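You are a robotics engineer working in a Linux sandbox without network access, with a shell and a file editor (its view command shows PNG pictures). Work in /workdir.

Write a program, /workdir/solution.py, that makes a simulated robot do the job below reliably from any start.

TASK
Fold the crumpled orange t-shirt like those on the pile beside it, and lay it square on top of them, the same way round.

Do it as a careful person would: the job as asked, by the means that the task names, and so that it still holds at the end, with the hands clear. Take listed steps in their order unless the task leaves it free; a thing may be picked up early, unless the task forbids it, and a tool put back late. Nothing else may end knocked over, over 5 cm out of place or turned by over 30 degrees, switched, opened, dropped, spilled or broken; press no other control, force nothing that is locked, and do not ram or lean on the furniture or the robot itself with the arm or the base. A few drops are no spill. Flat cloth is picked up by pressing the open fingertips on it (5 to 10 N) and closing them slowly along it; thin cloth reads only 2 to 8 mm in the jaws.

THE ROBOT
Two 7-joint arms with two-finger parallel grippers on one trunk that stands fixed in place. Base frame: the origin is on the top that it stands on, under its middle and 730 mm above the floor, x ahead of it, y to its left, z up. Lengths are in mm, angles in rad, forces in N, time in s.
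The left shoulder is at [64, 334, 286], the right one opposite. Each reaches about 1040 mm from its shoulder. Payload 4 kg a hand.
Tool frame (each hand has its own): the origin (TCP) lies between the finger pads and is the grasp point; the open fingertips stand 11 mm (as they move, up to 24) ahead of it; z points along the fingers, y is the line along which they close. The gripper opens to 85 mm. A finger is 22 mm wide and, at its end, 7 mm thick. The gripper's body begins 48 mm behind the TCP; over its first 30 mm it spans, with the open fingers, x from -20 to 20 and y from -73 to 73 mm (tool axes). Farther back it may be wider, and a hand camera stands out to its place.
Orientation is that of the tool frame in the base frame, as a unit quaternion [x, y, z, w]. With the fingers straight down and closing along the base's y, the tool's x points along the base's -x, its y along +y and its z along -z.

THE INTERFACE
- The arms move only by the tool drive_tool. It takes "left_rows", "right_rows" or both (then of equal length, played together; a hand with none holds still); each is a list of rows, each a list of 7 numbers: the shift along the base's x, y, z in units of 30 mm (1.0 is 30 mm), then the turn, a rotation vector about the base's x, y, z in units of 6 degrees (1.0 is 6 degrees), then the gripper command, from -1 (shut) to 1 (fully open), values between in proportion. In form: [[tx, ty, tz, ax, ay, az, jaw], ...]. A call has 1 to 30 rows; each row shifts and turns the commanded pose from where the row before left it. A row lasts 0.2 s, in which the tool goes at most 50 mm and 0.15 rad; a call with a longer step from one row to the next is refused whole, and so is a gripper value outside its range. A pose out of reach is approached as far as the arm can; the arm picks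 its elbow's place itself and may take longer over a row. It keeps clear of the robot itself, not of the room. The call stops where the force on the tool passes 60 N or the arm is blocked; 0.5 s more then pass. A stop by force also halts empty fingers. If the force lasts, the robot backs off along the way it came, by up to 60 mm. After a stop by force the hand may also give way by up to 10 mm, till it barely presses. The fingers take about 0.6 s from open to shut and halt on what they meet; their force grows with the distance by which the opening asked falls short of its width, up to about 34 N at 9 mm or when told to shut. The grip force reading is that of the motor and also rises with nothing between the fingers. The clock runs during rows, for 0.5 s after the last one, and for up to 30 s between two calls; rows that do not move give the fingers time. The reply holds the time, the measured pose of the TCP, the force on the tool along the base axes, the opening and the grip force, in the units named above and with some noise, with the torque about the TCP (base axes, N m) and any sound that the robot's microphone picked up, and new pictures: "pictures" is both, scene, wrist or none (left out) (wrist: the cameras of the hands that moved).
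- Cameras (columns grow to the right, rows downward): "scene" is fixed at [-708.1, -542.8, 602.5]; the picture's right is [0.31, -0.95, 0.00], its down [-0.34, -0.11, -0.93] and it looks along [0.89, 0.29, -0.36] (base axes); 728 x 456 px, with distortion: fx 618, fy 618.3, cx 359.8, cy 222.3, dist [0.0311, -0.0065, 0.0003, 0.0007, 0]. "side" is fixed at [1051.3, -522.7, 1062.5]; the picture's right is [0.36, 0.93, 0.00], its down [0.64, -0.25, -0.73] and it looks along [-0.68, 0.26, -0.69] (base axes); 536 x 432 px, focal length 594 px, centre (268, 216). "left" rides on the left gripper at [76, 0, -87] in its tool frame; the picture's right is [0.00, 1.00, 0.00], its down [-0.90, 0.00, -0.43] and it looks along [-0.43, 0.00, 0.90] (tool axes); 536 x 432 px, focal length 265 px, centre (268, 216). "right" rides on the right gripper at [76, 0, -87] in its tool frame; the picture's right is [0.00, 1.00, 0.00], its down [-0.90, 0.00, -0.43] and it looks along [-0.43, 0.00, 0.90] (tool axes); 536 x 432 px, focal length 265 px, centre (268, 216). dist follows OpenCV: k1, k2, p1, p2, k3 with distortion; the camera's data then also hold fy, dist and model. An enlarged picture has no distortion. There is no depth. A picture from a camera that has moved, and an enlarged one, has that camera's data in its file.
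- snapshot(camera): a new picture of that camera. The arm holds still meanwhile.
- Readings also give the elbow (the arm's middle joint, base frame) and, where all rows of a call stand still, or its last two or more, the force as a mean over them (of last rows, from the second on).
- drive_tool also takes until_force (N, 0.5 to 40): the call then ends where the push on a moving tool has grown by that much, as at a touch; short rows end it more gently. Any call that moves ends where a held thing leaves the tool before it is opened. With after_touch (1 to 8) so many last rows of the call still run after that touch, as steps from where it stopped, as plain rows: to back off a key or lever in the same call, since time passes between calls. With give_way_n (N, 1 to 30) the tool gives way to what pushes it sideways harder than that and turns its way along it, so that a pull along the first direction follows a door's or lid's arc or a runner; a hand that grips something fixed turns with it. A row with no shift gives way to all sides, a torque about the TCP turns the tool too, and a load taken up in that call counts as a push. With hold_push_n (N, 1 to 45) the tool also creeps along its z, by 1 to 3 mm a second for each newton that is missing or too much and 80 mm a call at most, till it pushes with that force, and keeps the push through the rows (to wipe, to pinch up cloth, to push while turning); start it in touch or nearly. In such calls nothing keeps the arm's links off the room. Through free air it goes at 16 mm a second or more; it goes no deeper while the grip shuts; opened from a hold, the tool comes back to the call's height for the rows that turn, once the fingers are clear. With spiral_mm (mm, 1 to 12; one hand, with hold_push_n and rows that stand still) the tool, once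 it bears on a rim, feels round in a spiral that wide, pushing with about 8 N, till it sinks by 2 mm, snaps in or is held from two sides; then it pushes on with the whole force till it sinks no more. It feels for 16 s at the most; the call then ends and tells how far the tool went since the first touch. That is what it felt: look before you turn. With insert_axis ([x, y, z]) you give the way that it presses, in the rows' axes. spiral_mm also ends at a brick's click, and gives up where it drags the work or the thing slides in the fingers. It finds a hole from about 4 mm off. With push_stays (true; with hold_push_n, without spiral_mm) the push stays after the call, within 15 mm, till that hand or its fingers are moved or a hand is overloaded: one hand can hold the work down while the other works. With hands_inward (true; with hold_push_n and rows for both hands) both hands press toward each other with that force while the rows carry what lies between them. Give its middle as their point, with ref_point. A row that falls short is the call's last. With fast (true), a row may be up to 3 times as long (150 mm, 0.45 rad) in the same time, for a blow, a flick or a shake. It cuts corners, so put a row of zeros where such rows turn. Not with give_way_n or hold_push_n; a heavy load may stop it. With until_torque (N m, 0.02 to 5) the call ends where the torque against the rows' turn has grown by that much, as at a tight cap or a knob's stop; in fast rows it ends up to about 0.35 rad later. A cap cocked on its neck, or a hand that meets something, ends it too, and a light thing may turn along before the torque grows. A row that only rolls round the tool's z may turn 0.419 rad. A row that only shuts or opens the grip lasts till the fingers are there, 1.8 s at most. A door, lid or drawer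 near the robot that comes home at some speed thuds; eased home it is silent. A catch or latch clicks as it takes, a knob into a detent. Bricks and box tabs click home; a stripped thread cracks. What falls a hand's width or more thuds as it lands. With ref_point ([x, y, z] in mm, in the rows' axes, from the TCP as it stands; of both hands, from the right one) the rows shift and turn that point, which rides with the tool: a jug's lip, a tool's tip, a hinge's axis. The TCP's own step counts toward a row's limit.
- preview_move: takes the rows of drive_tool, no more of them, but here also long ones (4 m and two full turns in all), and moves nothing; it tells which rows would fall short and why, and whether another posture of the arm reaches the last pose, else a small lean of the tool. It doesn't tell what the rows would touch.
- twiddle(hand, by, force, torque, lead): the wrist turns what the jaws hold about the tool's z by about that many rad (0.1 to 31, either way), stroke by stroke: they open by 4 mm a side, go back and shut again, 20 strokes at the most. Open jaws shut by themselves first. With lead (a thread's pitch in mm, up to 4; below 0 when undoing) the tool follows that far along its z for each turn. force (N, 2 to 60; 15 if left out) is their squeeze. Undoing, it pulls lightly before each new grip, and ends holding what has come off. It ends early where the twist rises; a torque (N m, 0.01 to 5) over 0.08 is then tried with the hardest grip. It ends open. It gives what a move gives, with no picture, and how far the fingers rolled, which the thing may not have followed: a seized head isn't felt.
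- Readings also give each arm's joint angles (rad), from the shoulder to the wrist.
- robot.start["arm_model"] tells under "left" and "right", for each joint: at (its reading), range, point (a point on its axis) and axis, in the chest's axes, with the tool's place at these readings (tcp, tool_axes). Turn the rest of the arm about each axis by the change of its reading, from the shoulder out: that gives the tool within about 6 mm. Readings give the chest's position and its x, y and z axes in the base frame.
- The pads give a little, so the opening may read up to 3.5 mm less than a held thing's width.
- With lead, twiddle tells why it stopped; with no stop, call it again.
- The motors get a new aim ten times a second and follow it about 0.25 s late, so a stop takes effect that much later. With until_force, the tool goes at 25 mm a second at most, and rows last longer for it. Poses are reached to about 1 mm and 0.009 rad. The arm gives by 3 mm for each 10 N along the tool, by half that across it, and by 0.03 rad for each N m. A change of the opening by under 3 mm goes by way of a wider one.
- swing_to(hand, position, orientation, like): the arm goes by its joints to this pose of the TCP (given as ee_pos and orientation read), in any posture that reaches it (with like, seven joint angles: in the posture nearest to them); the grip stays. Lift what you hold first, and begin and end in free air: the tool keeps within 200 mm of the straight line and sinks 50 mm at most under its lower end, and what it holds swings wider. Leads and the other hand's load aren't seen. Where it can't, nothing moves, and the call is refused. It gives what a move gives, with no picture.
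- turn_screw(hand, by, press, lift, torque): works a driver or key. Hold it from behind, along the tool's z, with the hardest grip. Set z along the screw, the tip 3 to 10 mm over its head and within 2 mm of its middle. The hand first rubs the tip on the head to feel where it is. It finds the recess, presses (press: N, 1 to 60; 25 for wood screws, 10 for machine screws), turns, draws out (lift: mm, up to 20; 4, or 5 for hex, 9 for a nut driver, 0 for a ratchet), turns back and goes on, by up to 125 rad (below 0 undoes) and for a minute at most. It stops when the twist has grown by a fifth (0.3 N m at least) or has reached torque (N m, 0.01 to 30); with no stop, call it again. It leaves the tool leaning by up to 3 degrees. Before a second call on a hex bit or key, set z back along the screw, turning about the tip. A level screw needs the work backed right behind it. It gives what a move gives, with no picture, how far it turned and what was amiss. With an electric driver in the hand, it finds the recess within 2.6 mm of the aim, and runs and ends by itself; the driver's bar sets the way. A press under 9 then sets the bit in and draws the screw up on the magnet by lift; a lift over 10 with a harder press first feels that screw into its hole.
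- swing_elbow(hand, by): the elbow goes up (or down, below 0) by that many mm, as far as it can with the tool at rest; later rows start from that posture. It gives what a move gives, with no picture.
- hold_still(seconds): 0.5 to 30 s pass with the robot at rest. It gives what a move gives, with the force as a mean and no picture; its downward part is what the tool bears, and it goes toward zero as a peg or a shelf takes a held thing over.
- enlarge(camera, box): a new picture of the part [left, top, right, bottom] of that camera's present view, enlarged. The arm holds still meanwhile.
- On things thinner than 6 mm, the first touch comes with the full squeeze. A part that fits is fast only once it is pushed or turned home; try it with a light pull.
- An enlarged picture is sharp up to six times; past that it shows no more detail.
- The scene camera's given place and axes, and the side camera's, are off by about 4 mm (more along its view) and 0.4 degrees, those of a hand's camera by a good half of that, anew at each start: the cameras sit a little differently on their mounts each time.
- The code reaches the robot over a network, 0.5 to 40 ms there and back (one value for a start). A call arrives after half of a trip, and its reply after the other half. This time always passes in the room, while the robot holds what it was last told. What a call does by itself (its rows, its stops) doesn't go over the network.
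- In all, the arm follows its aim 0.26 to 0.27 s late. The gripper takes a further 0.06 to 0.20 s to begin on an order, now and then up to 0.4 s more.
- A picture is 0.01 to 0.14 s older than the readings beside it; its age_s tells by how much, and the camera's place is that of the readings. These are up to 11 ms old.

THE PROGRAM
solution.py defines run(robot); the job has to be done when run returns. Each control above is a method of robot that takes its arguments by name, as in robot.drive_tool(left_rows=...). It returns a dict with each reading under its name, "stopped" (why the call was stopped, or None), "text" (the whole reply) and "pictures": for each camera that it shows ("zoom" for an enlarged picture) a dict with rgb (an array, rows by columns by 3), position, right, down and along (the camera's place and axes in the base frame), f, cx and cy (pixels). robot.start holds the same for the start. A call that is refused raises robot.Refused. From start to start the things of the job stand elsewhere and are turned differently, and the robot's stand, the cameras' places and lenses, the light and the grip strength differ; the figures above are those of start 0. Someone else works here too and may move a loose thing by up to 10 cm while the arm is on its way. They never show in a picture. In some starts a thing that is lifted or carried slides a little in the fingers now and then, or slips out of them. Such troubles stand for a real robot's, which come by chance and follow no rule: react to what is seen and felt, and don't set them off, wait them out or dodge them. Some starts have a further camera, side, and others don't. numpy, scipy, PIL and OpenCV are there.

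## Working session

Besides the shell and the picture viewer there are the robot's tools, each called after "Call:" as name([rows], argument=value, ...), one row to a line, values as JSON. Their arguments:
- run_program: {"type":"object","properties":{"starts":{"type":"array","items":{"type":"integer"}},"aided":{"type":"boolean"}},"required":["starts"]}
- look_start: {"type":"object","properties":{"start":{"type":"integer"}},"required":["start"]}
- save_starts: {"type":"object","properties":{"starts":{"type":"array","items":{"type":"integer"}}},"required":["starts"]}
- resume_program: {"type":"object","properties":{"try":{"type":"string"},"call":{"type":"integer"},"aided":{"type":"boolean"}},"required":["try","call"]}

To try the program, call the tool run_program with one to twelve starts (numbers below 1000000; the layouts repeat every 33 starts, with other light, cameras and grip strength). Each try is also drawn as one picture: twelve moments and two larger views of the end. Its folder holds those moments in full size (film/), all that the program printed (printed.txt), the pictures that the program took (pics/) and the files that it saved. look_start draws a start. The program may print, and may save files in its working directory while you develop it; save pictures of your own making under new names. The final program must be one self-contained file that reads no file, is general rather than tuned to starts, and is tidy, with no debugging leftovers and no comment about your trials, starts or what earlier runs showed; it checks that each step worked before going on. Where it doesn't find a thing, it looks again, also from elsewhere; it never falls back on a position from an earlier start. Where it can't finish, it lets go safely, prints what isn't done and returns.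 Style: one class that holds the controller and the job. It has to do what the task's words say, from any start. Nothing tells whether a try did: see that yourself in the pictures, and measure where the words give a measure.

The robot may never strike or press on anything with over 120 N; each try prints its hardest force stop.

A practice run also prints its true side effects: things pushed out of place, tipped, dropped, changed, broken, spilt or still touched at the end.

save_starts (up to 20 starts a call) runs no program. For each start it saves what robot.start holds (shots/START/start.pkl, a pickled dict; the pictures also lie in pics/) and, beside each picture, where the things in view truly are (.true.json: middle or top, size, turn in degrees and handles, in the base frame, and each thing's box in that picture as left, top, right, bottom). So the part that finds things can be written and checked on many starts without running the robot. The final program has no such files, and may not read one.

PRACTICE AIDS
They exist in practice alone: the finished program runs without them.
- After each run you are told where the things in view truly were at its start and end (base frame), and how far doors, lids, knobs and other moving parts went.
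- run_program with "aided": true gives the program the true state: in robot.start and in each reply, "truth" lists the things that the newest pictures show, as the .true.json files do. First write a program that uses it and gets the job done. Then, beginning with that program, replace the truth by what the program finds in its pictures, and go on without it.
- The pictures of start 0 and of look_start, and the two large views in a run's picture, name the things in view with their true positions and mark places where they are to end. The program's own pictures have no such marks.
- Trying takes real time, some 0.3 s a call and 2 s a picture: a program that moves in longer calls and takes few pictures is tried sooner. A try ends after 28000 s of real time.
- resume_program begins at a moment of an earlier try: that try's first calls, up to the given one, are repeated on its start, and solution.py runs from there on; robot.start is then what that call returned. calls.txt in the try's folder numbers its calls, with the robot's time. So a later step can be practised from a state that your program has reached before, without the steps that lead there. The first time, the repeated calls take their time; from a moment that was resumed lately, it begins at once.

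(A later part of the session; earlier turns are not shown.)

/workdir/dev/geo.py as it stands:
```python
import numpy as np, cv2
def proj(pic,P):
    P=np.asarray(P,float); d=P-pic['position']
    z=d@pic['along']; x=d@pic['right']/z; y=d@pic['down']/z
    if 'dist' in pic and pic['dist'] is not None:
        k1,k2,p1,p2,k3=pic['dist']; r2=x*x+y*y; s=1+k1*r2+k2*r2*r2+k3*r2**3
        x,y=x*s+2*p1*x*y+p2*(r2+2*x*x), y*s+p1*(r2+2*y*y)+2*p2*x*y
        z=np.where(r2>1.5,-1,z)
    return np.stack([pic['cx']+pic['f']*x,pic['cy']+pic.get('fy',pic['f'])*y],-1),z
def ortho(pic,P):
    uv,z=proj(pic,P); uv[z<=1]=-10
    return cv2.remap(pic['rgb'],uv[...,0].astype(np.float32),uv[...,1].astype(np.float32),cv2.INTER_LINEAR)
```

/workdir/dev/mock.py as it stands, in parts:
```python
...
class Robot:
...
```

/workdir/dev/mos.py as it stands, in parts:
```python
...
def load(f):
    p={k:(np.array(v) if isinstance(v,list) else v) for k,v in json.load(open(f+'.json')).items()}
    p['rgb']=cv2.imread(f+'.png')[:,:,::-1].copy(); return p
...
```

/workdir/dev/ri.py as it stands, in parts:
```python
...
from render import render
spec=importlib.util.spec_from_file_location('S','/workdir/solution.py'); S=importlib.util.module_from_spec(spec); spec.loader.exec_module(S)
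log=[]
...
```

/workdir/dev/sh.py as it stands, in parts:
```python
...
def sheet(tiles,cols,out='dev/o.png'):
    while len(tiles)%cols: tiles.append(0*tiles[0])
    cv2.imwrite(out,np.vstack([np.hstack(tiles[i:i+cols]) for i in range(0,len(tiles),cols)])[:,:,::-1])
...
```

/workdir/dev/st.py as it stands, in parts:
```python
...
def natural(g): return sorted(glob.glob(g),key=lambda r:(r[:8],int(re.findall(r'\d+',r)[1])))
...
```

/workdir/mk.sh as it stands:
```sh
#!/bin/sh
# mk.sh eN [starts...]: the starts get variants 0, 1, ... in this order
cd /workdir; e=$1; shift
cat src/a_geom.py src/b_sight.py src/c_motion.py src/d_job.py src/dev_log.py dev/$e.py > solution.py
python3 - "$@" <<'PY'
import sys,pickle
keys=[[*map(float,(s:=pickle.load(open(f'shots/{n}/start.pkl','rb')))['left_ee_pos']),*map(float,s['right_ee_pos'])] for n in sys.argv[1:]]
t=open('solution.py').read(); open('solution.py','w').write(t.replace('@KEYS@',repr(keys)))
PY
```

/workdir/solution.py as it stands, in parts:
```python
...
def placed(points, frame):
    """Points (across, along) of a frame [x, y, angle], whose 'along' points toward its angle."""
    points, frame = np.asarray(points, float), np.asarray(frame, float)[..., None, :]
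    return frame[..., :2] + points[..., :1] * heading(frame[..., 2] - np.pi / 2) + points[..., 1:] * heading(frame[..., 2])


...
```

Call:
run_program(starts=[160,161,162,163,164,165,166,167,168,169,170,171])

```text
start 160: the program ran to its end; ended at 119 s after 39 calls; force stops 0; side effects: none; picture: runs/022_start160/film.png
truly, at the start (base frame, mm): orange junior crew t-shirt middle [318.0, -93.0, 26.0], its own corners (two of the hem, then the upper outer ends) [[304.0, -35.0, 6.0], [346.0, -68.0, 2.0], [284.0, -97.0, 1.0], [463.0, -113.0, 7.0]], the middle of its top edge [350.0, -138.0, 2.0], 20% lying open; folded orange t-shirt middle [403.0, 247.0, 52.0], turned 90.0 degrees; folded orange t-shirt middle [403.0, 246.0, 31.0], turned 91.0 degrees; folded orange t-shirt middle [400.0, 254.0, 10.0], turned 89.0 degrees
truly, at the end (base frame, mm): orange junior crew t-shirt middle [407.0, 250.0, 76.0], its own corners (two of the hem, then the upper outer ends) [[292.0, 218.0, 64.0], [307.0, 265.0, 64.0], [413.0, 232.0, 63.0], [377.0, 290.0, 75.0]], the middle of its top edge [291.0, 244.0, 68.0], 28% lying open; folded orange t-shirt middle [403.0, 247.0, 52.0], turned 90.0 degrees; folded orange t-shirt middle [403.0, 246.0, 31.0], turned 91.0 degrees; folded orange t-shirt middle [400.0, 254.0, 10.0], turned 89.0 degrees

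start 161: the program ran to its end; ended at 116 s after 38 calls; force stops 0; side effects: none; picture: runs/022_start161/film.png
truly, at the start (base frame, mm): orange junior crew t-shirt middle [421.0, -409.0, 26.0], its own corners (two of the hem, then the upper outer ends) [[464.0, -367.0, 6.0], [457.0, -420.0, 2.0], [400.0, -381.0, 1.0], [475.0, -544.0, 7.0]], the middle of its top edge [398.0, -459.0, 2.0], 20% lying open; folded orange t-shirt middle [672.0, -181.0, 52.0], turned 45.0 degrees; folded orange t-shirt middle [672.0, -182.0, 31.0], turned 46.0 degrees; folded orange t-shirt middle [674.0, -174.0, 10.0], turned 44.0 degrees
truly, at the end (base frame, mm): orange junior crew t-shirt middle [685.0, -185.0, 74.0], its own corners (two of the hem, then the upper outer ends) [[569.0, -132.0, 71.0], [629.0, -108.0, 64.0], [682.0, -179.0, 65.0], [703.0, -164.0, 79.0]], the middle of its top edge [592.0, -113.0, 67.0], 30% lying open; folded orange t-shirt middle [672.0, -181.0, 52.0], turned 45.0 degrees; folded orange t-shirt middle [672.0, -182.0, 31.0], turned 46.0 degrees; folded orange t-shirt middle [674.0, -174.0, 10.0], turned 44.0 degrees

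start 162: the program ran to its end; ended at 136 s after 44 calls; force stops 0; side effects: none; picture: runs/022_start162/film.png
truly, at the start (base frame, mm): orange junior crew t-shirt middle [224.0, -77.0, 26.0], its own corners (two of the hem, then the upper outer ends) [[186.0, -31.0, 6.0], [238.0, -42.0, 2.0], [194.0, -96.0, 1.0], [363.0, -34.0, 7.0]], the middle of its top edge [272.0, -104.0, 2.0], 21% lying open; folded orange t-shirt middle [303.0, 248.0, 52.0], turned 90.0 degrees; folded orange t-shirt middle [303.0, 246.0, 31.0], turned 91.0 degrees; folded orange t-shirt middle [300.0, 254.0, 10.0], turned 89.0 degrees
truly, at the end (base frame, mm): orange junior crew t-shirt middle [310.0, 258.0, 75.0], its own corners (two of the hem, then the upper outer ends) [[193.0, 223.0, 72.0], [209.0, 272.0, 64.0], [302.0, 244.0, 63.0], [278.0, 314.0, 72.0]], the middle of its top edge [195.0, 245.0, 74.0], 27% lying open; folded orange t-shirt middle [303.0, 248.0, 52.0], turned 90.0 degrees; folded orange t-shirt middle [303.0, 246.0, 31.0], turned 91.0 degrees; folded orange t-shirt middle [300.0, 254.0, 10.0], turned 89.0 degrees

start 163: the program ran to its end; ended at 124 s after 41 calls; force stops 0; side effects: none; picture: runs/022_start163/film.png
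truly, at the start (base frame, mm): orange junior crew t-shirt middle [399.0, -123.0, 26.0], its own corners (two of the hem, then the upper outer ends) [[366.0, -74.0, 6.0], [417.0, -90.0, 2.0], [368.0, -139.0, 1.0], [542.0, -94.0, 7.0]], the middle of its top edge [444.0, -155.0, 2.0], 20% lying open; folded orange t-shirt middle [403.0, 247.0, 52.0], turned 90.0 degrees; folded orange t-shirt middle [403.0, 246.0, 31.0], turned 91.0 degrees; folded orange t-shirt middle [400.0, 254.0, 10.0], turned 89.0 degrees
truly, at the end (base frame, mm): orange junior crew t-shirt middle [410.0, 251.0, 74.0], its own corners (two of the hem, then the upper outer ends) [[292.0, 201.0, 68.0], [330.0, 259.0, 64.0], [399.0, 231.0, 64.0], [380.0, 299.0, 72.0]], the middle of its top edge [289.0, 234.0, 67.0], 29% lying open; folded orange t-shirt middle [403.0, 247.0, 52.0], turned 90.0 degrees; folded orange t-shirt middle [403.0, 246.0, 31.0], turned 91.0 degrees; folded orange t-shirt middle [400.0, 254.0, 10.0], turned 89.0 degrees

start 164: the program ran to its end; ended at 124 s after 42 calls; force stops 0; side effects: none; picture: runs/022_start164/film.png
truly, at the start (base frame, mm): orange junior crew t-shirt middle [365.0, -112.0, 26.0], its own corners (two of the hem, then the upper outer ends) [[334.0, -61.0, 6.0], [384.0, -80.0, 2.0], [333.0, -126.0, 1.0], [509.0, -90.0, 7.0]], the middle of its top edge [408.0, -146.0, 2.0], 21% lying open; folded orange t-shirt middle [403.0, 247.0, 52.0], turned 90.0 degrees; folded orange t-shirt middle [403.0, 246.0, 31.0], turned 91.0 degrees; folded orange t-shirt middle [400.0, 254.0, 10.0], turned 89.0 degrees
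truly, at the end (base frame, mm): orange junior crew t-shirt middle [421.0, 250.0, 74.0], its own corners (two of the hem, then the upper outer ends) [[282.0, 178.0, 65.0], [315.0, 262.0, 64.0], [419.0, 233.0, 63.0], [404.0, 294.0, 73.0]], the middle of its top edge [315.0, 242.0, 74.0], 30% lying open; folded orange t-shirt middle [403.0, 247.0, 52.0], turned 90.0 degrees; folded orange t-shirt middle [403.0, 246.0, 31.0], turned 91.0 degrees; folded orange t-shirt middle [400.0, 254.0, 10.0], turned 89.0 degrees

start 165: the program ran to its end; ended at 130 s after 43 calls; force stops 0; side effects: none; picture: runs/022_start165/film.png
truly, at the start (base frame, mm): orange junior crew t-shirt middle [151.0, -155.0, 26.0], its own corners (two of the hem, then the upper outer ends) [[165.0, -97.0, 6.0], [187.0, -146.0, 2.0], [118.0, -144.0, 1.0], [270.0, -240.0, 7.0]], the middle of its top edge [159.0, -210.0, 2.0], 20% lying open; folded orange t-shirt middle [425.0, -4.0, 52.0], turned 45.0 degrees; folded orange t-shirt middle [424.0, -5.0, 31.0], turned 46.0 degrees; folded orange t-shirt middle [427.0, 3.0, 10.0], turned 44.0 degrees
truly, at the end (base frame, mm): orange junior crew t-shirt middle [430.0, -6.0, 74.0], its own corners (two of the hem, then the upper outer ends) [[334.0, 48.0, 72.0], [392.0, 74.0, 64.0], [398.0, 6.0, 64.0], [434.0, 38.0, 82.0]], the middle of its top edge [322.0, 59.0, 69.0], 29% lying open; folded orange t-shirt middle [425.0, -4.0, 52.0], turned 45.0 degrees; folded orange t-shirt middle [424.0, -5.0, 31.0], turned 46.0 degrees; folded orange t-shirt middle [427.0, 3.0, 10.0], turned 44.0 degrees

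start 166: the program ran to its end; ended at 124 s after 41 calls; force stops 0; side effects: none; picture: runs/022_start166/film.png
truly, at the start (base frame, mm): orange junior crew t-shirt middle [492.0, 436.0, 26.0], its own corners (two of the hem, then the upper outer ends) [[436.0, 457.0, 6.0], [486.0, 473.0, 2.0], [476.0, 405.0, 1.0], [590.0, 545.0, 7.0]], the middle of its top edge [547.0, 437.0, 2.0], 20% lying open; folded orange t-shirt middle [322.0, 672.0, 52.0], turned 135.0 degrees; folded orange t-shirt middle [323.0, 672.0, 31.0], turned 136.0 degrees; folded orange t-shirt middle [315.0, 674.0, 10.0], turned 134.0 degrees
truly, at the end (base frame, mm): orange junior crew t-shirt middle [310.0, 679.0, 74.0], its own corners (two of the hem, then the upper outer ends) [[272.0, 569.0, 69.0], [182.0, 667.0, 63.0], [268.0, 673.0, 63.0], [271.0, 660.0, 74.0]], the middle of its top edge [244.0, 590.0, 67.0], 29% lying open; folded orange t-shirt middle [322.0, 672.0, 52.0], turned 135.0 degrees; folded orange t-shirt middle [323.0, 672.0, 31.0], turned 136.0 degrees; folded orange t-shirt middle [315.0, 674.0, 10.0], turned 134.0 degrees

start 167: the program ran to its end; ended at 135 s after 45 calls; force stops 0; side effects: none; picture: runs/022_start167/film.png
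truly, at the start (base frame, mm): orange junior crew t-shirt middle [247.0, -33.0, 26.0], its own corners (two of the hem, then the upper outer ends) [[217.0, 19.0, 6.0], [266.0, 0.0, 2.0], [215.0, -46.0, 1.0], [391.0, -13.0, 7.0]], the middle of its top edge [289.0, -68.0, 2.0], 20% lying open; folded orange t-shirt middle [303.0, 248.0, 52.0], turned 90.0 degrees; folded orange t-shirt middle [303.0, 246.0, 31.0], turned 91.0 degrees; folded orange t-shirt middle [300.0, 254.0, 10.0], turned 89.0 degrees
truly, at the end (base frame, mm): orange junior crew t-shirt middle [308.0, 257.0, 76.0], its own corners (two of the hem, then the upper outer ends) [[184.0, 202.0, 72.0], [217.0, 262.0, 64.0], [288.0, 233.0, 63.0], [282.0, 308.0, 77.0]], the middle of its top edge [192.0, 242.0, 70.0], 27% lying open; folded orange t-shirt middle [303.0, 248.0, 52.0], turned 90.0 degrees; folded orange t-shirt middle [303.0, 246.0, 31.0], turned 91.0 degrees; folded orange t-shirt middle [300.0, 254.0, 10.0], turned 89.0 degrees

start 168: the program ran to its end; ended at 129 s after 41 calls; force stops 0; side effects: none; picture: runs/022_start168/film.png
truly, at the start (base frame, mm): orange junior crew t-shirt middle [554.0, -446.0, 26.0], its own corners (two of the hem, then the upper outer ends) [[585.0, -395.0, 6.0], [592.0, -448.0, 2.0], [527.0, -425.0, 1.0], [642.0, -562.0, 7.0]], the middle of its top edge [545.0, -501.0, 2.0], 20% lying open
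truly, at the end (base frame, mm): orange junior crew t-shirt middle [836.0, -260.0, 72.0], its own corners (two of the hem, then the upper outer ends) [[778.0, -197.0, 64.0], [798.0, -128.0, 64.0], [836.0, -212.0, 67.0], [837.0, -215.0, 69.0]], the middle of its top edge [744.0, -198.0, 68.0], 29% lying open; folded orange t-shirt middle [814.0, -251.0, 52.0], turned 45.0 degrees; folded orange t-shirt middle [813.0, -252.0, 31.0], turned 46.0 degrees; folded orange t-shirt middle [816.0, -244.0, 10.0], turned 44.0 degrees

start 169: the program ran to its end; ended at 123 s after 41 calls; force stops 0; side effects: none; picture: runs/022_start169/film.png
truly, at the start (base frame, mm): orange junior crew t-shirt middle [345.0, -110.0, 26.0], its own corners (two of the hem, then the upper outer ends) [[324.0, -54.0, 6.0], [370.0, -82.0, 2.0], [311.0, -118.0, 1.0], [491.0, -114.0, 7.0]], the middle of its top edge [382.0, -151.0, 2.0], 20% lying open; folded orange t-shirt middle [403.0, 247.0, 52.0], turned 90.0 degrees; folded orange t-shirt middle [403.0, 246.0, 31.0], turned 91.0 degrees; folded orange t-shirt middle [400.0, 254.0, 10.0], turned 89.0 degrees
truly, at the end (base frame, mm): orange junior crew t-shirt middle [403.0, 249.0, 76.0], its own corners (two of the hem, then the upper outer ends) [[294.0, 195.0, 67.0], [302.0, 247.0, 64.0], [370.0, 214.0, 63.0], [365.0, 295.0, 80.0]], the middle of its top edge [285.0, 245.0, 66.0], 27% lying open; folded orange t-shirt middle [403.0, 247.0, 52.0], turned 90.0 degrees; folded orange t-shirt middle [403.0, 246.0, 31.0], turned 91.0 degrees; folded orange t-shirt middle [400.0, 254.0, 10.0], turned 89.0 degrees

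start 170: the program ran to its end; ended at 128 s after 40 calls; force stops 0; side effects: none; picture: runs/022_start170/film.png
truly, at the start (base frame, mm): orange junior crew t-shirt middle [359.0, -127.0, 26.0], its own corners (two of the hem, then the upper outer ends) [[360.0, -68.0, 6.0], [392.0, -110.0, 2.0], [324.0, -123.0, 1.0], [493.0, -184.0, 7.0]], the middle of its top edge [378.0, -179.0, 2.0], 20% lying open; folded orange t-shirt middle [403.0, 248.0, 52.0], turned 90.0 degrees; folded orange t-shirt middle [403.0, 246.0, 31.0], turned 91.0 degrees; folded orange t-shirt middle [400.0, 254.0, 10.0], turned 89.0 degrees
truly, at the end (base frame, mm): orange junior crew t-shirt middle [408.0, 247.0, 77.0], its own corners (two of the hem, then the upper outer ends) [[295.0, 194.0, 73.0], [315.0, 269.0, 64.0], [384.0, 225.0, 63.0], [408.0, 265.0, 77.0]], the middle of its top edge [287.0, 246.0, 67.0], 28% lying open; folded orange t-shirt middle [403.0, 248.0, 52.0], turned 90.0 degrees; folded orange t-shirt middle [403.0, 246.0, 31.0], turned 91.0 degrees; folded orange t-shirt middle [400.0, 254.0, 10.0], turned 89.0 degrees

start 171: the program ran to its end; ended at 132 s after 44 calls; force stops 0; side effects: none; picture: runs/022_start171/film.png
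truly, at the start (base frame, mm): orange junior crew t-shirt middle [232.0, -45.0, 26.0], its own corners (two of the hem, then the upper outer ends) [[220.0, 13.0, 6.0], [261.0, -21.0, 2.0], [198.0, -49.0, 1.0], [376.0, -71.0, 7.0]], the middle of its top edge [262.0, -92.0, 2.0], 20% lying open; folded orange t-shirt middle [303.0, 248.0, 52.0], turned 90.0 degrees; folded orange t-shirt middle [303.0, 246.0, 31.0], turned 91.0 degrees; folded orange t-shirt middle [300.0, 254.0, 10.0], turned 89.0 degrees
truly, at the end (base frame, mm): orange junior crew t-shirt middle [310.0, 255.0, 77.0], its own corners (two of the hem, then the upper outer ends) [[190.0, 200.0, 66.0], [228.0, 239.0, 64.0], [304.0, 223.0, 63.0], [280.0, 300.0, 83.0]], the middle of its top edge [196.0, 247.0, 67.0], 27% lying open; folded orange t-shirt middle [303.0, 247.0, 52.0], turned 90.0 degrees; folded orange t-shirt middle [303.0, 246.0, 31.0], turned 91.0 degrees; folded orange t-shirt middle [300.0, 254.0, 10.0], turned 89.0 degrees
```

```bash
cd /workdir; ls runs/022_start168 runs/022_start168/film runs/022_start168/pics; cat runs/022_start*/printed.txt | head -20; cat dev/st.py | head -60
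```

```text
runs/022_start168:
calls.txt
film
film.png
pics
printed.txt
solution.py

runs/022_start168/film:
00_0s.png
01_15s.png
02_20s.png
03_35s.png
04_46s.png
05_61s.png
06_68s.png
07_84s.png
08_99s.png
09_115s.png
10_122s.png
11_129s.png

runs/022_start168/pics:
000_left.json
000_left.png
000_right.json
000_right.png
000_scene.json
000_scene.png
000_side.json
000_side.png
005_left.json
005_left.png
005_right.json
005_right.png
006_left.json
006_left.png
006_right.json
006_right.png
010_left.json
010_left.png
010_right.json
010_right.png
011_left.json
011_left.png
011_right.json
011_right.png
013_left.json
013_left.png
013_right.json
013_right.png
014_left.json
014_left.png
014_right.json
014_right.png
022_left.json
022_left.png
022_right.json
022_right.png
023_left.json
023_left.png
023_right.json
023_right.png
028_left.json
028_left.png
028_right.json
028_right.png
031_left.json
031_left.png
031_right.json
031_right.png
033_left.json
033_left.png
033_right.json
033_right.png
037_left.json
037_left.png
037_right.json
037_right.png
042_left.json
042_left.png
042_right.json
042_right.png
045_left.json
045_left.png
045_right.json
045_right.png
049_left.json
049_left.png
049_right.json
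049_right.png
055_left.json
055_left.png
055_right.json
055_right.png
# st.py RUNGLOB tags cols scale [x0 x1 y0 y1]: top views of the wrist pictures taken before each SHOT tag
import sys,glob,re; sys.path.insert(0,'dev')
import numpy as np,cv2
from sh import top,sheet
def stages(run):
    groups={}
    for f in sorted(glob.glob(run+'/pics/*.png')):
        if '/000_' not in f and ('left' in f or 'right' in f): groups.setdefault(f.split('/')[-1][:3],[]).append(f)
    wr=list(groups.values()); k=-1; res={}; new=False; truth=None
    for l in open(run+'/log.txt'):
        if 'TRUTH {' in l: truth=eval(l[l.index('{'):])
        if l.startswith('#') and ("'camera': 'left'" in l or "'camera': 'right'" in l or 'pictures' in l): k+=1; new=True
        if l.startswith('SHOT') and new and k<len(wr):
            tag=l[5:].rsplit(' ',1)[0]
            while tag in res: tag+="'"
            res[tag]=(wr[k],truth); new=False
    return res
def natural(g): return sorted(glob.glob(g),key=lambda r:(r[:8],int(re.findall(r'\d+',r)[1])))
if __name__=='__main__':
    tiles=[]
    runs=[r for g in sys.argv[1].split(',') for r in natural(g)]
    x0,x1,y0,y1=map(float,sys.argv[5:9]) if len(sys.argv)>5 else (620,40,200,-440)
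    sc=float(sys.argv[4])
    for run in runs:
        S=stages(run)
        for tag in sys.argv[2].split(','):
            if tag not in S: continue
            f,tr=S[tag]
            a=top(f,x0=x0,x1=x1,y0=y0,y1=y1,sc=sc,z=70 if tag.startswith(('end','laid','after lay')) else 6)
            if tr:
                for n,p in zip('abcdn',tr['own_corners']+[tr['neck']]):
                    q=(int((y0-p[1])/sc),int((x0-p[0])/sc)); cv2.circle(a,q,2,(0,255,255),-1); cv2.putText(a,n,(q[0]+3,q[1]-3),0,.45,(0,255,255),1)
            cv2.putText(a,run[9:]+' '+tag,(4,16),0,.55,(0,255,0),1); tiles.append(a)
    sheet(tiles,int(sys.argv[3]))
```

View /workdir/runs/022_start168/film.png

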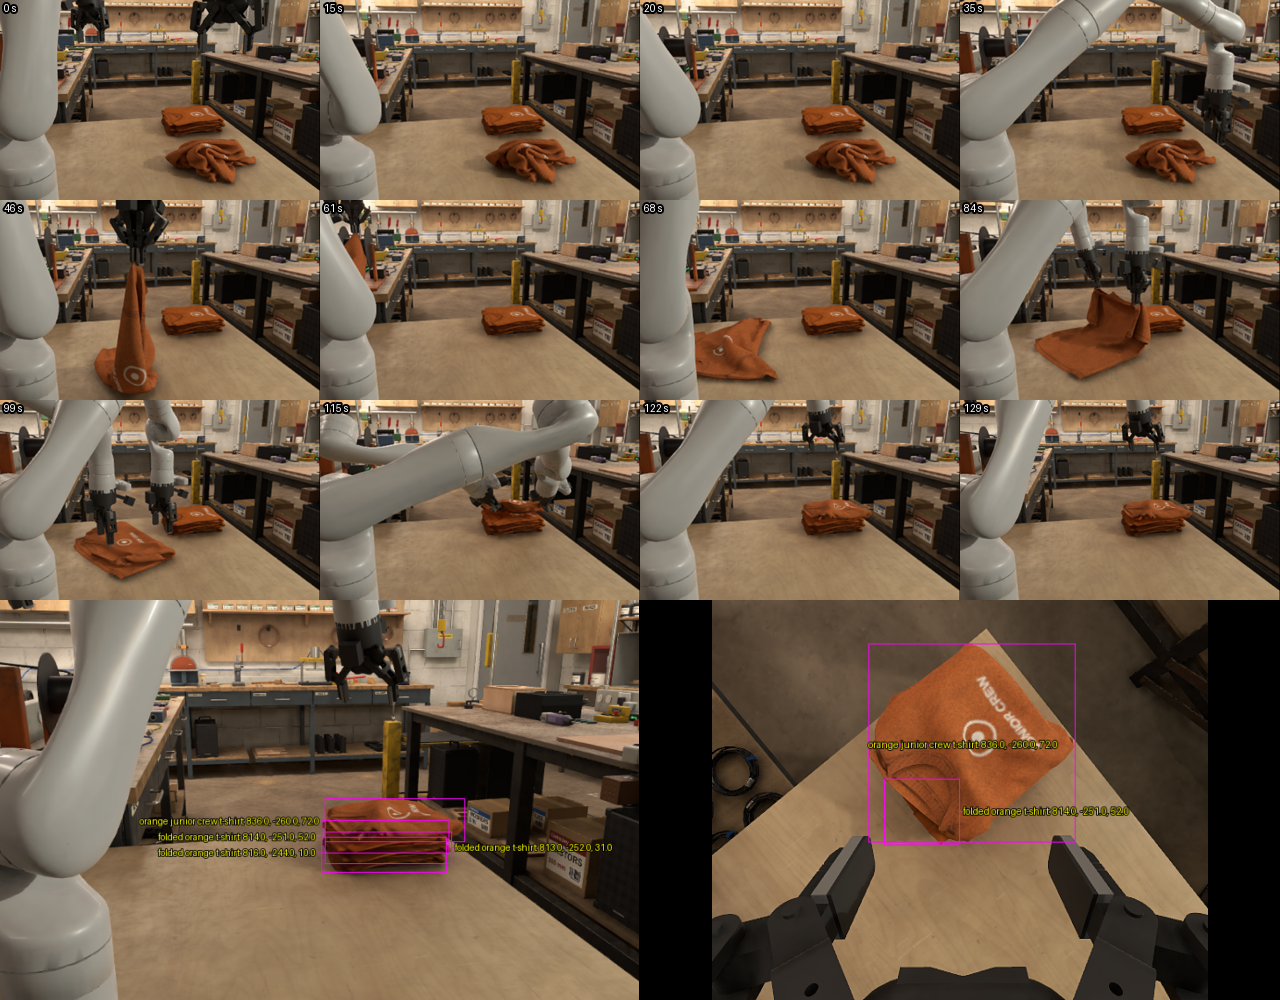

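```bash
cd /workdir; cat dev/sh.py | head -40; grep -n "pile" dev/mock.py | head -20; cat dev/lay.py | head -30
```

```text
# top views of the table from the wrist pictures: sh.py out x0 x1 y0 y1 scale cols files
import sys,numpy as np,cv2,json
sys.path.insert(0,'dev')
from mos import load,ortho,proj
def top(files,x0=-50,x1=-680,y0=370,y1=-370,sc=1.5,z=6):
    X,Y=np.meshgrid(np.arange(x0,x1,-sc),np.arange(y0,y1,-sc),indexing='ij'); P=np.dstack([X,Y,0*X+z]); A=0;W=1e-9
    for f in files:
        p=load(f[:-4]); uv,d=proj(p,P)
        ok=(d>1)&(uv[...,0]>0)&(uv[...,0]<535)&(uv[...,1]>0)&((uv[...,1]<252)|((abs(uv[...,0]-268)<85)&(uv[...,1]<370)))
        w=ok*(300/np.linalg.norm(P-p['position'],axis=-1))**30; A=A+ortho(p,P)*w[...,None]; W=W+w*1e9/1e9
    W=np.where(W>1.0001e-9,W-1e-9,1) ; return np.clip(A/W[...,None],0,255).astype(np.uint8)
def top(files,x0=-50,x1=-680,y0=370,y1=-370,sc=1.5,z=6):
    X,Y=np.meshgrid(np.arange(x0,x1,-sc),np.arange(y0,y1,-sc),indexing='ij'); P=np.dstack([X,Y,0*X+z]); A=np.zeros(P.shape,np.uint8); B=np.full(X.shape,1e9)
    for f in files:
        p=load(f[:-4]); uv,d=proj(p,P)
        ok=(d>1)&(uv[...,0]>0)&(uv[...,0]<535)&(uv[...,1]>0)&((uv[...,1]<252)|((abs(uv[...,0]-268)<85)&(uv[...,1]<370)))
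        r=np.where(ok,np.linalg.norm(P-p['position'],axis=-1),2e9); m=r<B; A[m]=ortho(p,P)[m]; B[m]=r[m]
    return A
def sheet(tiles,cols,out='dev/o.png'):
    while len(tiles)%cols: tiles.append(0*tiles[0])
    cv2.imwrite(out,np.vstack([np.hstack(tiles[i:i+cols]) for i in range(0,len(tiles),cols)])[:,:,::-1])
def shots(run):
    """tag -> wrist pictures and truth just before the SHOT note"""
    import glob,re
    pics=sorted(glob.glob(run+'/pics/*.png'))[4 if glob.glob(run+'/pics/000_side.png') else 3:]; groups={}
    for f in pics: groups.setdefault(f.split('/')[-1][:3],[]).append(f)
    wr=[[f for f in g if 'left' in f or 'right' in f] for g in groups.values()]; wr=[w for w in wr if w]
    res=[];cur=None;truth=None;k=0
    for l in open(run+'/log.txt'):
        if 'TRUTH' in l: truth=eval(l[l.index('{'):])
        if l.startswith('#') and ("'camera': 'left'" in l or "'camera': 'right'" in l): k+=1
        if l.startswith('#') and 'pictures' in l: pend=True; cur=l
        if l.startswith('SHOT') and cur: res.append((l[5:].strip(),truth)); cur=None
    return wr,res
if __name__=='__main__':
    import glob
    tiles=[]
    for run in sorted(glob.glob(sys.argv[1])):
        wr,res=shots(run)
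        for i in map(int,sys.argv[2].split(',')):
82:        self.table, self.pile, self.pile_yaw = self.to_base(TABLE), self.to_base((0, 0)), -a
97:        q = (x[:, :2] - self.pile) @ R2(self.pile_yaw); g = np.where((np.abs(q[:, 0]) < 122) & (np.abs(q[:, 1]) < 107), 64., 2.)
114:                      {'name': 'folded', 'centre': [*self.pile, 52], 'yaw': 90 + np.degrees(self.pile_yaw)}]
210:            cv2.fillPoly(im, [px(self.pile + np.array([(122, 107), (122, -107), (-122, -107), (-122, 107)]) @ R2(self.pile_yaw).T)], (30, 60, 150))
import pickle,json,numpy as np,cv2,glob
from geo import *
ims={}
for s in range(33):
    d=pickle.load(open(f'shots/{s}/start.pkl','rb'))
    th=[]
    for f in glob.glob(f'shots/{s}/pics/*.true.json'): th+=json.load(open(f))['things']
    sh=[t for t in th if 'crew' in t['name']][0]
    p=[t for t in th if 'folded' in t['name'] and t['centre'][2]>45]
    if not p: print(s,'nopile', sh['centre']); continue
    p=p[0]; a=np.radians(p['yaw']-90); R=np.array([[np.cos(a),-np.sin(a)],[np.sin(a),np.cos(a)]]); c=np.array(p['centre'][:2])
    T=lambda q: (np.array(q[:2])-c)@R
    oc=np.array([T(q) for q in sh['own_corners']+[sh['neck']]])-T(sh['centre'])
    print(s,'robot',T([0,0]).round(),'ang',-(p['yaw']-90),'shirt',T(sh['centre']).round(),'rot',np.degrees(np.arctan2(oc[3,1],oc[3,0])).round(), oc.round().tolist())
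    X,Y=np.meshgrid(np.arange(300,-1500,-3.),np.arange(400,-1000,-3.),indexing='ij')
    W=np.stack([X,Y],-1)@R.T+c
    P=np.dstack([W,np.zeros_like(X)])
    ims[s]=ortho(d['pictures']['side'],P)
cv2.imwrite('dev/o.png',np.hstack([ims[s] for s in (0,1,8,11)])[:,:,::-1])
```

```bash
cd /workdir; cat > dev/end.py <<'EOF'
"""end.py RUNGLOB: the last wrist view from above, turned into the true pile's frame (collar up), with the pile's outline."""
import sys,glob,re; sys.path.insert(0,'dev')
import numpy as np,cv2,importlib.util
from st import natural,sheet
from mos import load,ortho
import mock
spec=importlib.util.spec_from_file_location('S','/workdir/solution.py'); S=importlib.util.module_from_spec(spec); spec.loader.exec_module(S)
tiles=[]; sc=1.15; R=180
for run in [r for g in sys.argv[1].split(',') for r in natural('runs/'+g)]:
    n=int(re.findall(r'\d+',run)[1]); r=mock.Robot(n%33,S,None); frame=np.array([*r.pile,r.pile_yaw+np.pi])
    fs=sorted(f for f in glob.glob(run+'/pics/*.png') if 'left' in f[-10:] or 'right' in f[-10:])[-2:]
    ps=[load(f[:-4]) for f in fs]; p=min(ps,key=lambda p:np.linalg.norm(np.array(p['position'])[:2]-r.pile))
    B,A=np.meshgrid(np.arange(R,-R,-sc),np.arange(-R,R,sc),indexing='ij'); W=S.placed(np.stack([A,B],-1),frame)
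    a=np.ascontiguousarray(ortho(p,np.dstack([W,0*A+78])).astype(np.uint8))
    cv2.rectangle(a,(int((R-107)/sc),int((R-122)/sc)),(int((R+107)/sc),int((R+122)/sc)),(0,255,255),1)
    cv2.putText(a,'%s (%d)'%(run[14:],n%33),(4,16),0,.55,(0,255,0),1); tiles.append(a)
sheet(tiles,4)
EOF
python3 dev/end.py '022_*'
```

```text
(no output)
```

View /workdir/dev/o.png

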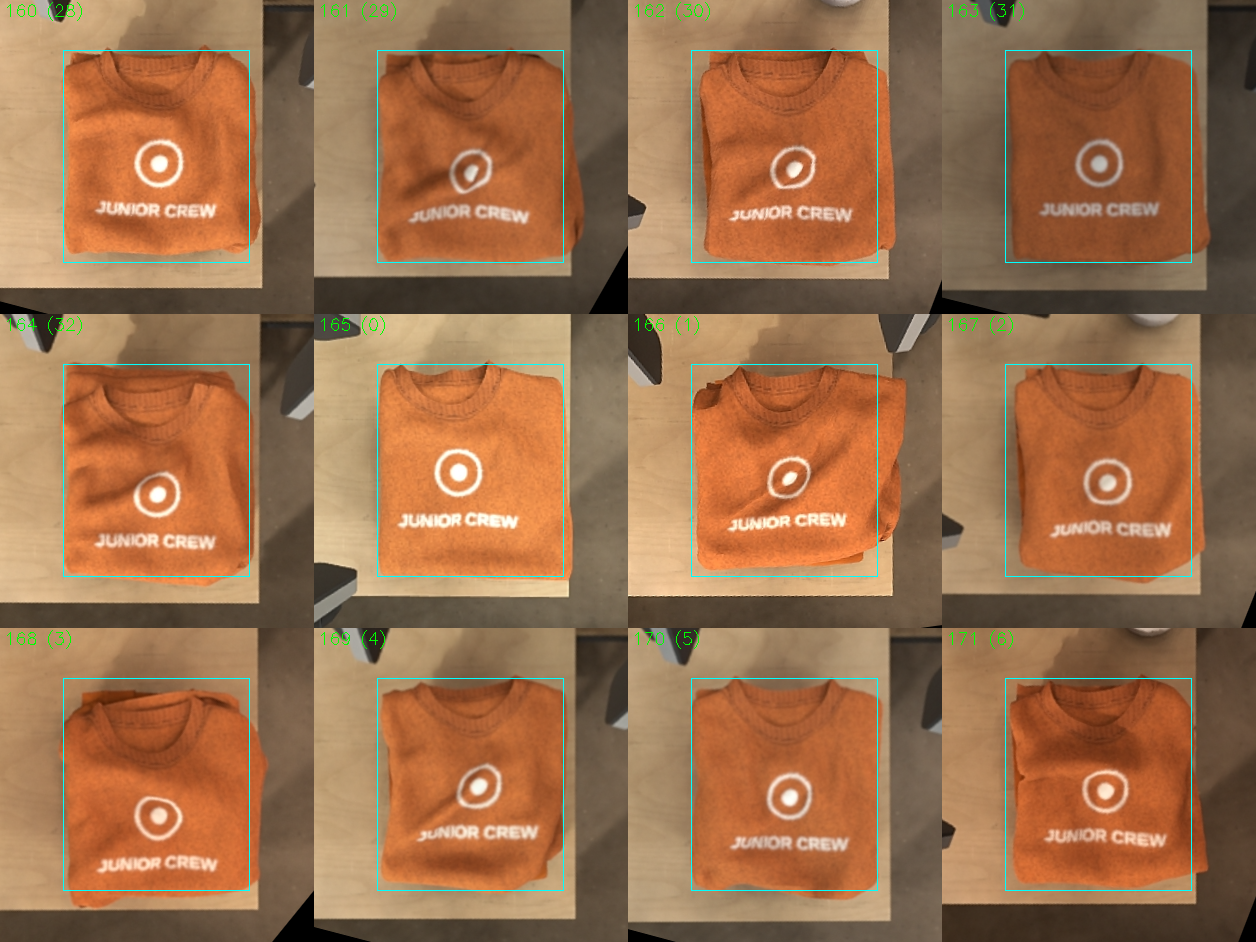

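```bash
cd /workdir; ./mk.sh e14; python3 - <<'EOF'
import sys; sys.path.insert(0,'dev')
import mock, numpy as np, importlib.util
spec=importlib.util.spec_from_file_location('S','/workdir/solution.py'); S=importlib.util.module_from_spec(spec); spec.loader.exec_module(S)
for n in range(33):
    r=mock.Robot(n,S,None); print(n, r.pile.round(), np.degrees(r.pile_yaw).round(), r.c.x[:,:2].mean(0).round(), r.table.round().tolist() if n==7 else '')
EOF
ls runs | grep -E "start(7|40|73|106|139)$"; cat dev/pl.py
```

```text
0 [425.  -4.] -45.0 [ 161. -164.] 
1 [322. 672.] 45.0 [502. 445.] 
2 [303. 248.] -0.0 [260. -33.] 
3 [ 814. -251.] -45.0 [ 561. -457.] 
4 [403. 247.] -0.0 [ 358. -112.] 
5 [403. 247.] -0.0 [ 371. -133.] 
6 [303. 248.] -0.0 [245. -49.] 
7 [-148.  203.] 90.0 [194. 182.] [[-298.0, 383.0], [502.0, 383.0], [502.0, -682.0], [367.0, -817.0], [-298.0, -817.0]]
8 [403. 247.] -0.0 [376. -85.] 
9 [403. 247.] -0.0 [382. -85.] 
10 [403. 247.] -0.0 [ 425. -118.] 
11 [503. 247.] -0.0 [ 456. -110.] 
12 [403. 247.] -0.0 [343. -21.] 
13 [ 814. -251.] -45.0 [ 596. -513.] 
14 [403. 247.] -0.0 [390. -97.] 
15 [ 743. -322.] -45.0 [ 492. -557.] 
16 [403. 247.] -0.0 [ 404. -117.] 
17 [496. -75.] -45.0 [ 242. -350.] 
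18 [303. 248.] -0.0 [273. -98.] 
19 [ 743. -251.] -45.0 [ 471. -472.] 
20 [403. 247.] -0.0 [347. -86.] 
21 [303. 248.] -0.0 [ 270. -119.] 
22 [403. 247.] -0.0 [335. -66.] 
23 [181. 530.] 45.0 [370. 312.] 
24 [389.  31.] -45.0 [ 133. -135.] 
25 [303. 248.] -0.0 [296. -99.] 
26 [303. 248.] -0.0 [269. -90.] 
27 [460. -39.] -45.0 [ 228. -279.] 
28 [403. 247.] -0.0 [331. -96.] 
29 [ 672. -181.] -45.0 [ 425. -422.] 
30 [303. 248.] -0.0 [237. -74.] 
31 [403. 247.] -0.0 [ 412. -122.] 
32 [403. 247.] -0.0 [ 378. -111.] 
005_start7
"""Planning alone, on the true table; draws the plans."""
import sys,os,time,importlib.util,io
sys.path.insert(0,'/workdir/dev')
import mock, numpy as np, cv2
spec=importlib.util.spec_from_file_location('S','/workdir/solution.py'); S=importlib.util.module_from_spec(spec); spec.loader.exec_module(S)
np.set_printoptions(precision=2,suppress=True,linewidth=200)
F=[]
def folder(s):
    x,y,a=mock.LAY[s]; a=np.radians(a); tb=lambda p:(np.asarray(p,float)-(x,y))@mock.R2(a)
    f=S.ShirtFolder.__new__(S.ShirtFolder); f.area=S.grid((300,0),900,5.); T=tb(mock.TABLE)
    m=np.zeros(f.area.shape[:2],np.uint8); cv2.fillPoly(m,[((T-f.area[0,0])/5).round().astype(np.int32)[:,::-1]],1); f.table=S.depth_inside(m>0,5.)
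    f.pile=np.array([*tb((0,0)),S.wrap(np.pi-a)]); f.pile_top=62.; f.openings={}; f.halvings={}; f.T=T; F[:]=[f]; return f
def poses(frame,moment):
    P={}; A={}
    for h,(u,v,z,t,tilt) in moment.items():
        xy,tp=S.placed([(u,v),np.add((u,v),tilt)],frame); yaw=S.facing(h,xy,frame[2]+t,2.6)
        if z: P[h]=S.posed(h,xy,max(z,F[0].lowest(xy)),yaw); P[h][4:]+=tp-xy
        else: A[h]=xy,yaw
    return {**P,**S.pinch_poses(A)}
if __name__=='__main__':
  tiles=[]
  for s in map(int,sys.argv[1:]):
    f=folder(s); calls=[]; base=S.ShirtFolder.site
    def site(self,cloth,over,stages,near):
        r=base(self,cloth,over,stages,near); calls.append((r,cloth,stages,near)); return r
    f.site=site.__get__(f); t=time.time(); f.plan(); t=time.time()-t
    px=lambda q:(np.stack([750-q[...,1],900-q[...,0]],-1)/3.4).astype(np.int32)
    im=np.full((310,440,3),60,np.uint8); cv2.fillPoly(im,[px(f.T)],(120,165,200))
    cv2.fillPoly(im,[px(S.placed(S.PACKET*np.array([(1,1),(1,-1),(-1,-1),(-1,1)]),f.pile))],(30,60,150))
    for c in ((60,330),(60,-330),(0,0)): cv2.circle(im,tuple(map(int,px(np.array(c,float)))),14,(230,230,230),-1)
    op=min(f.openings.values(),key=lambda v:v[0]); near=[c for c in calls if c[0][1] is op[2]][0][3]; hv=[v for v in f.halvings.values() if (v[1][:2]==near[:2]).all()][0]
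    print(s,'t %.1f'%t,'halvings',[round(v[0]) for v in f.halvings.values()],'openings',{k:round(v[0]) for k,v in f.openings.items()})
    for name,frame,col in (('trail',op[1],(0,200,200)),('diag',op[2],(255,0,0)),('half',hv[1],(0,130,0))):
        (cost,_),cloth,stages,_=[c for c in calls if c[0][1] is frame][0]
        poly={'diag':np.vstack([(172,-200),(172,-92),(216,-103),(270,-9),S.SHOULDERS,(-270,-9)])*(1,1),'half':S.HALVED,'trail':np.array([(0,0),(0,370.)])}[name]
        cv2.polylines(im,[px(S.placed(poly,frame))],name=='half',col,2); out=[]
        for m in stages:
            P=poses(frame,m); sl=f.slack(P); out.append('%d(m%d@%d l%.1f)'%(f.strain(frame[None],m)[0],sl.min(),sl.argmin(),max(S.length(p[4:]) for p in P.values())))
            for h,p in P.items(): cv2.putText(im,h[0].upper() if p[2]<30 else h[0],tuple(map(int,px(p)+(-4,4))),0,.42,tuple(c*.7 for c in col),1)
        print('    ',name,round(cost),frame.round(1),*out)
    cv2.putText(im,str(s),(4,18),0,.6,(0,255,0),2); tiles.append(im)
  while len(tiles)%4: tiles.append(0*tiles[0])
  cv2.imwrite('/workdir/dev/o.png',np.vstack([np.hstack(tiles[i:i+4]) for i in range(0,len(tiles),4)]))
```

Call:
look_start(start=7)

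```text
t: 0.0
left_ee_pos: [415.8, 529.3, 313.3]
left_orientation: [0.0, 1.0, 0.0, 0.0]
left_wrist_force: [-0.6, -0.1, -1.0]
left_moment: [0.03, 0.02, 0.01]
left_width: 85.2
left_grasp_force: 0.1
left_joint angles: [-0.073, 0.26, 0.579, 1.571, -0.145, 1.353, -2.473]
left_elbow: [171.3, 344.4, 694.6]
right_ee_pos: [452.6, 81.5, 318.0]
right_orientation: [0.0, 1.0, 0.0, 0.0]
right_wrist_force: [-0.5, 0.0, -0.3]
right_moment: [0.0, -0.02, -0.01]
right_width: 85.4
right_grasp_force: 0.1
right_joint angles: [0.813, 0.649, 0.014, 0.901, -0.009, 1.592, 2.339]
right_elbow: [239.8, -149.2, 619.8]
chest position: [-0.0, 0.0, 285.9]
chest axes: [[1.0, -0.0002, 0.0], [0.0002, 1.0, 0.0], [0.0, 0.0, 1.0]]
pictures: runs/023_start7/pics/000_scene.png, runs/023_start7/pics/000_right.png, runs/023_start7/pics/000_left.png, runs/023_start7/pics/000_side.png
```

View /workdir/runs/023_start7/pics/000_side.png

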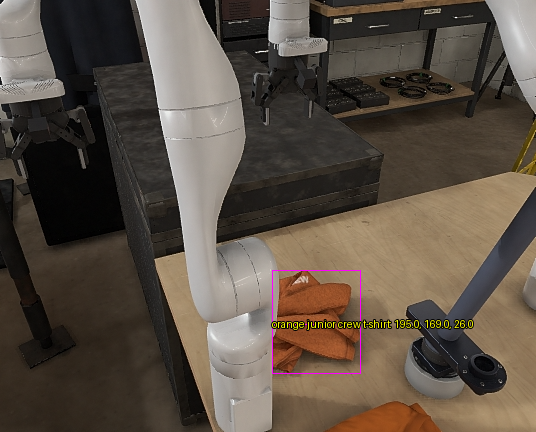

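View /workdir/runs/023_start7/pics/000_scene.png

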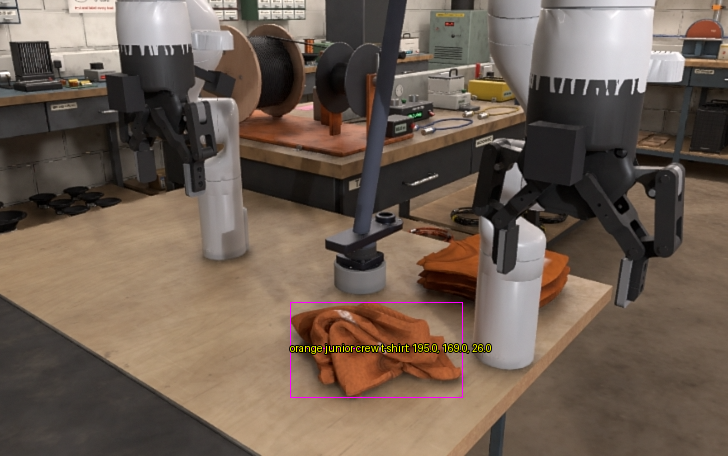

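```bash
cd /workdir; for f in runs/0{1,2}*_start*/log.txt; do awk -v f=$f '/^STAGE/{s=$2} /^FORCED/{forced=1} /^     ! /{ if ($0 ~ /left the|slip|slid|leaves|no longer|lost/) print f, s, forced, substr($0,1,150)} /TROUBLE the cloth slipped/{print f, s, forced, $0}' $f; done | cut -c1-220 | head -60; ls runs | wc -l; cat runs/0{1,2}*/log.txt | grep '^     ! ' | sed 's/[0-9.-]\+/N/g' | cut -c1-110 | sort | uniq -c | sort -rn | head -20
```

```text
runs/010_start10/log.txt        ! stopped in row 8 (right hand): the held thing left the tool; the commanded pose is now the measured one
runs/010_start20/log.txt        ! stopped in row 9 (left hand): the held thing left the tool; the commanded pose is now the measured one
runs/012_start45/log.txt halve       ! stopped in row 4 (right hand): the held thing left the tool; the commanded pose is now the measured one
runs/013_start5/log.txt halve       ! stopped in row 4 (left hand): the held thing left the tool; the commanded pose is now the measured one
runs/021_start137/log.txt spread 1 TROUBLE the cloth slipped out of the fingers
runs/021_start138/log.txt halve 1 TROUBLE the cloth slipped out of the fingers
runs/021_start140/log.txt spread 1 TROUBLE the cloth slipped out of the fingers
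runs/021_start141/log.txt spread 1 TROUBLE the cloth slipped out of the fingers
runs/021_start142/log.txt halve 1 TROUBLE the cloth slipped out of the fingers
runs/021_start144/log.txt lay_on_pile 1 TROUBLE the cloth slipped out of the fingers
runs/021_start146/log.txt lay_on_pile 1 TROUBLE the cloth slipped out of the fingers
runs/021_start149/log.txt spread 1 TROUBLE the cloth slipped out of the fingers
runs/021_start153/log.txt spread 1 TROUBLE the cloth slipped out of the fingers
178
    194      ! right hand out of reach, approached as far as the arm can: row N
    124      ! left hand out of reach, approached as far as the arm can: row N
     99      ! stops so far: N
     60      ! stops so far: N, the hardest at N N
     30      ! hardest press of base, trunk or arm so far: N N
     23      ! right hand out of reach, approached as far as the arm can: row N (row N: the arm would meet the other a
     16      ! the left upper arm leant on something, up to N N
     13      ! left hand out of reach, approached as far as the arm can: row N (row N: the arm would meet the other ar
     12      ! stopped in row N (left hand): the arm was blocked (upper arm on something outside); the commanded pose 
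     11      ! right hand out of reach, approached as far as the arm can: row N (row N: the arm would meet the robot's
      6      ! stopped in row N (left hand): the arm was blocked (arm near the other arm); the commanded pose is now t
      5      ! right hand out of reach, approached as far as the arm can: row N (row N: joint N at its end (N is at th
      4      ! left hand out of reach, approached as far as the arm can: row N (row N: the arm would meet the robot's 
      4      ! left hand out of reach, approached as far as the arm can: row N (row N: joint N at its end (N is at the
      3      ! stopped in row N (left hand): the arm was blocked (hand on something outside); the commanded pose is no
      2      ! stopped in row N (right hand): the held thing left the tool; the commanded pose is now the measured one
      2      ! stopped in row N (left hand): the held thing left the tool; the commanded pose is now the measured one
      2      ! stopped in row N (left hand): the force on the tool passed its limit at N N (the readings are from afte
      1      ! stopped in row N (right hand): the force on the tool passed its limit at N N (the readings are from aft
      1      ! stopped in row N (right hand): the arm was blocked (arm near the robot's body); the commanded pose is n
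```

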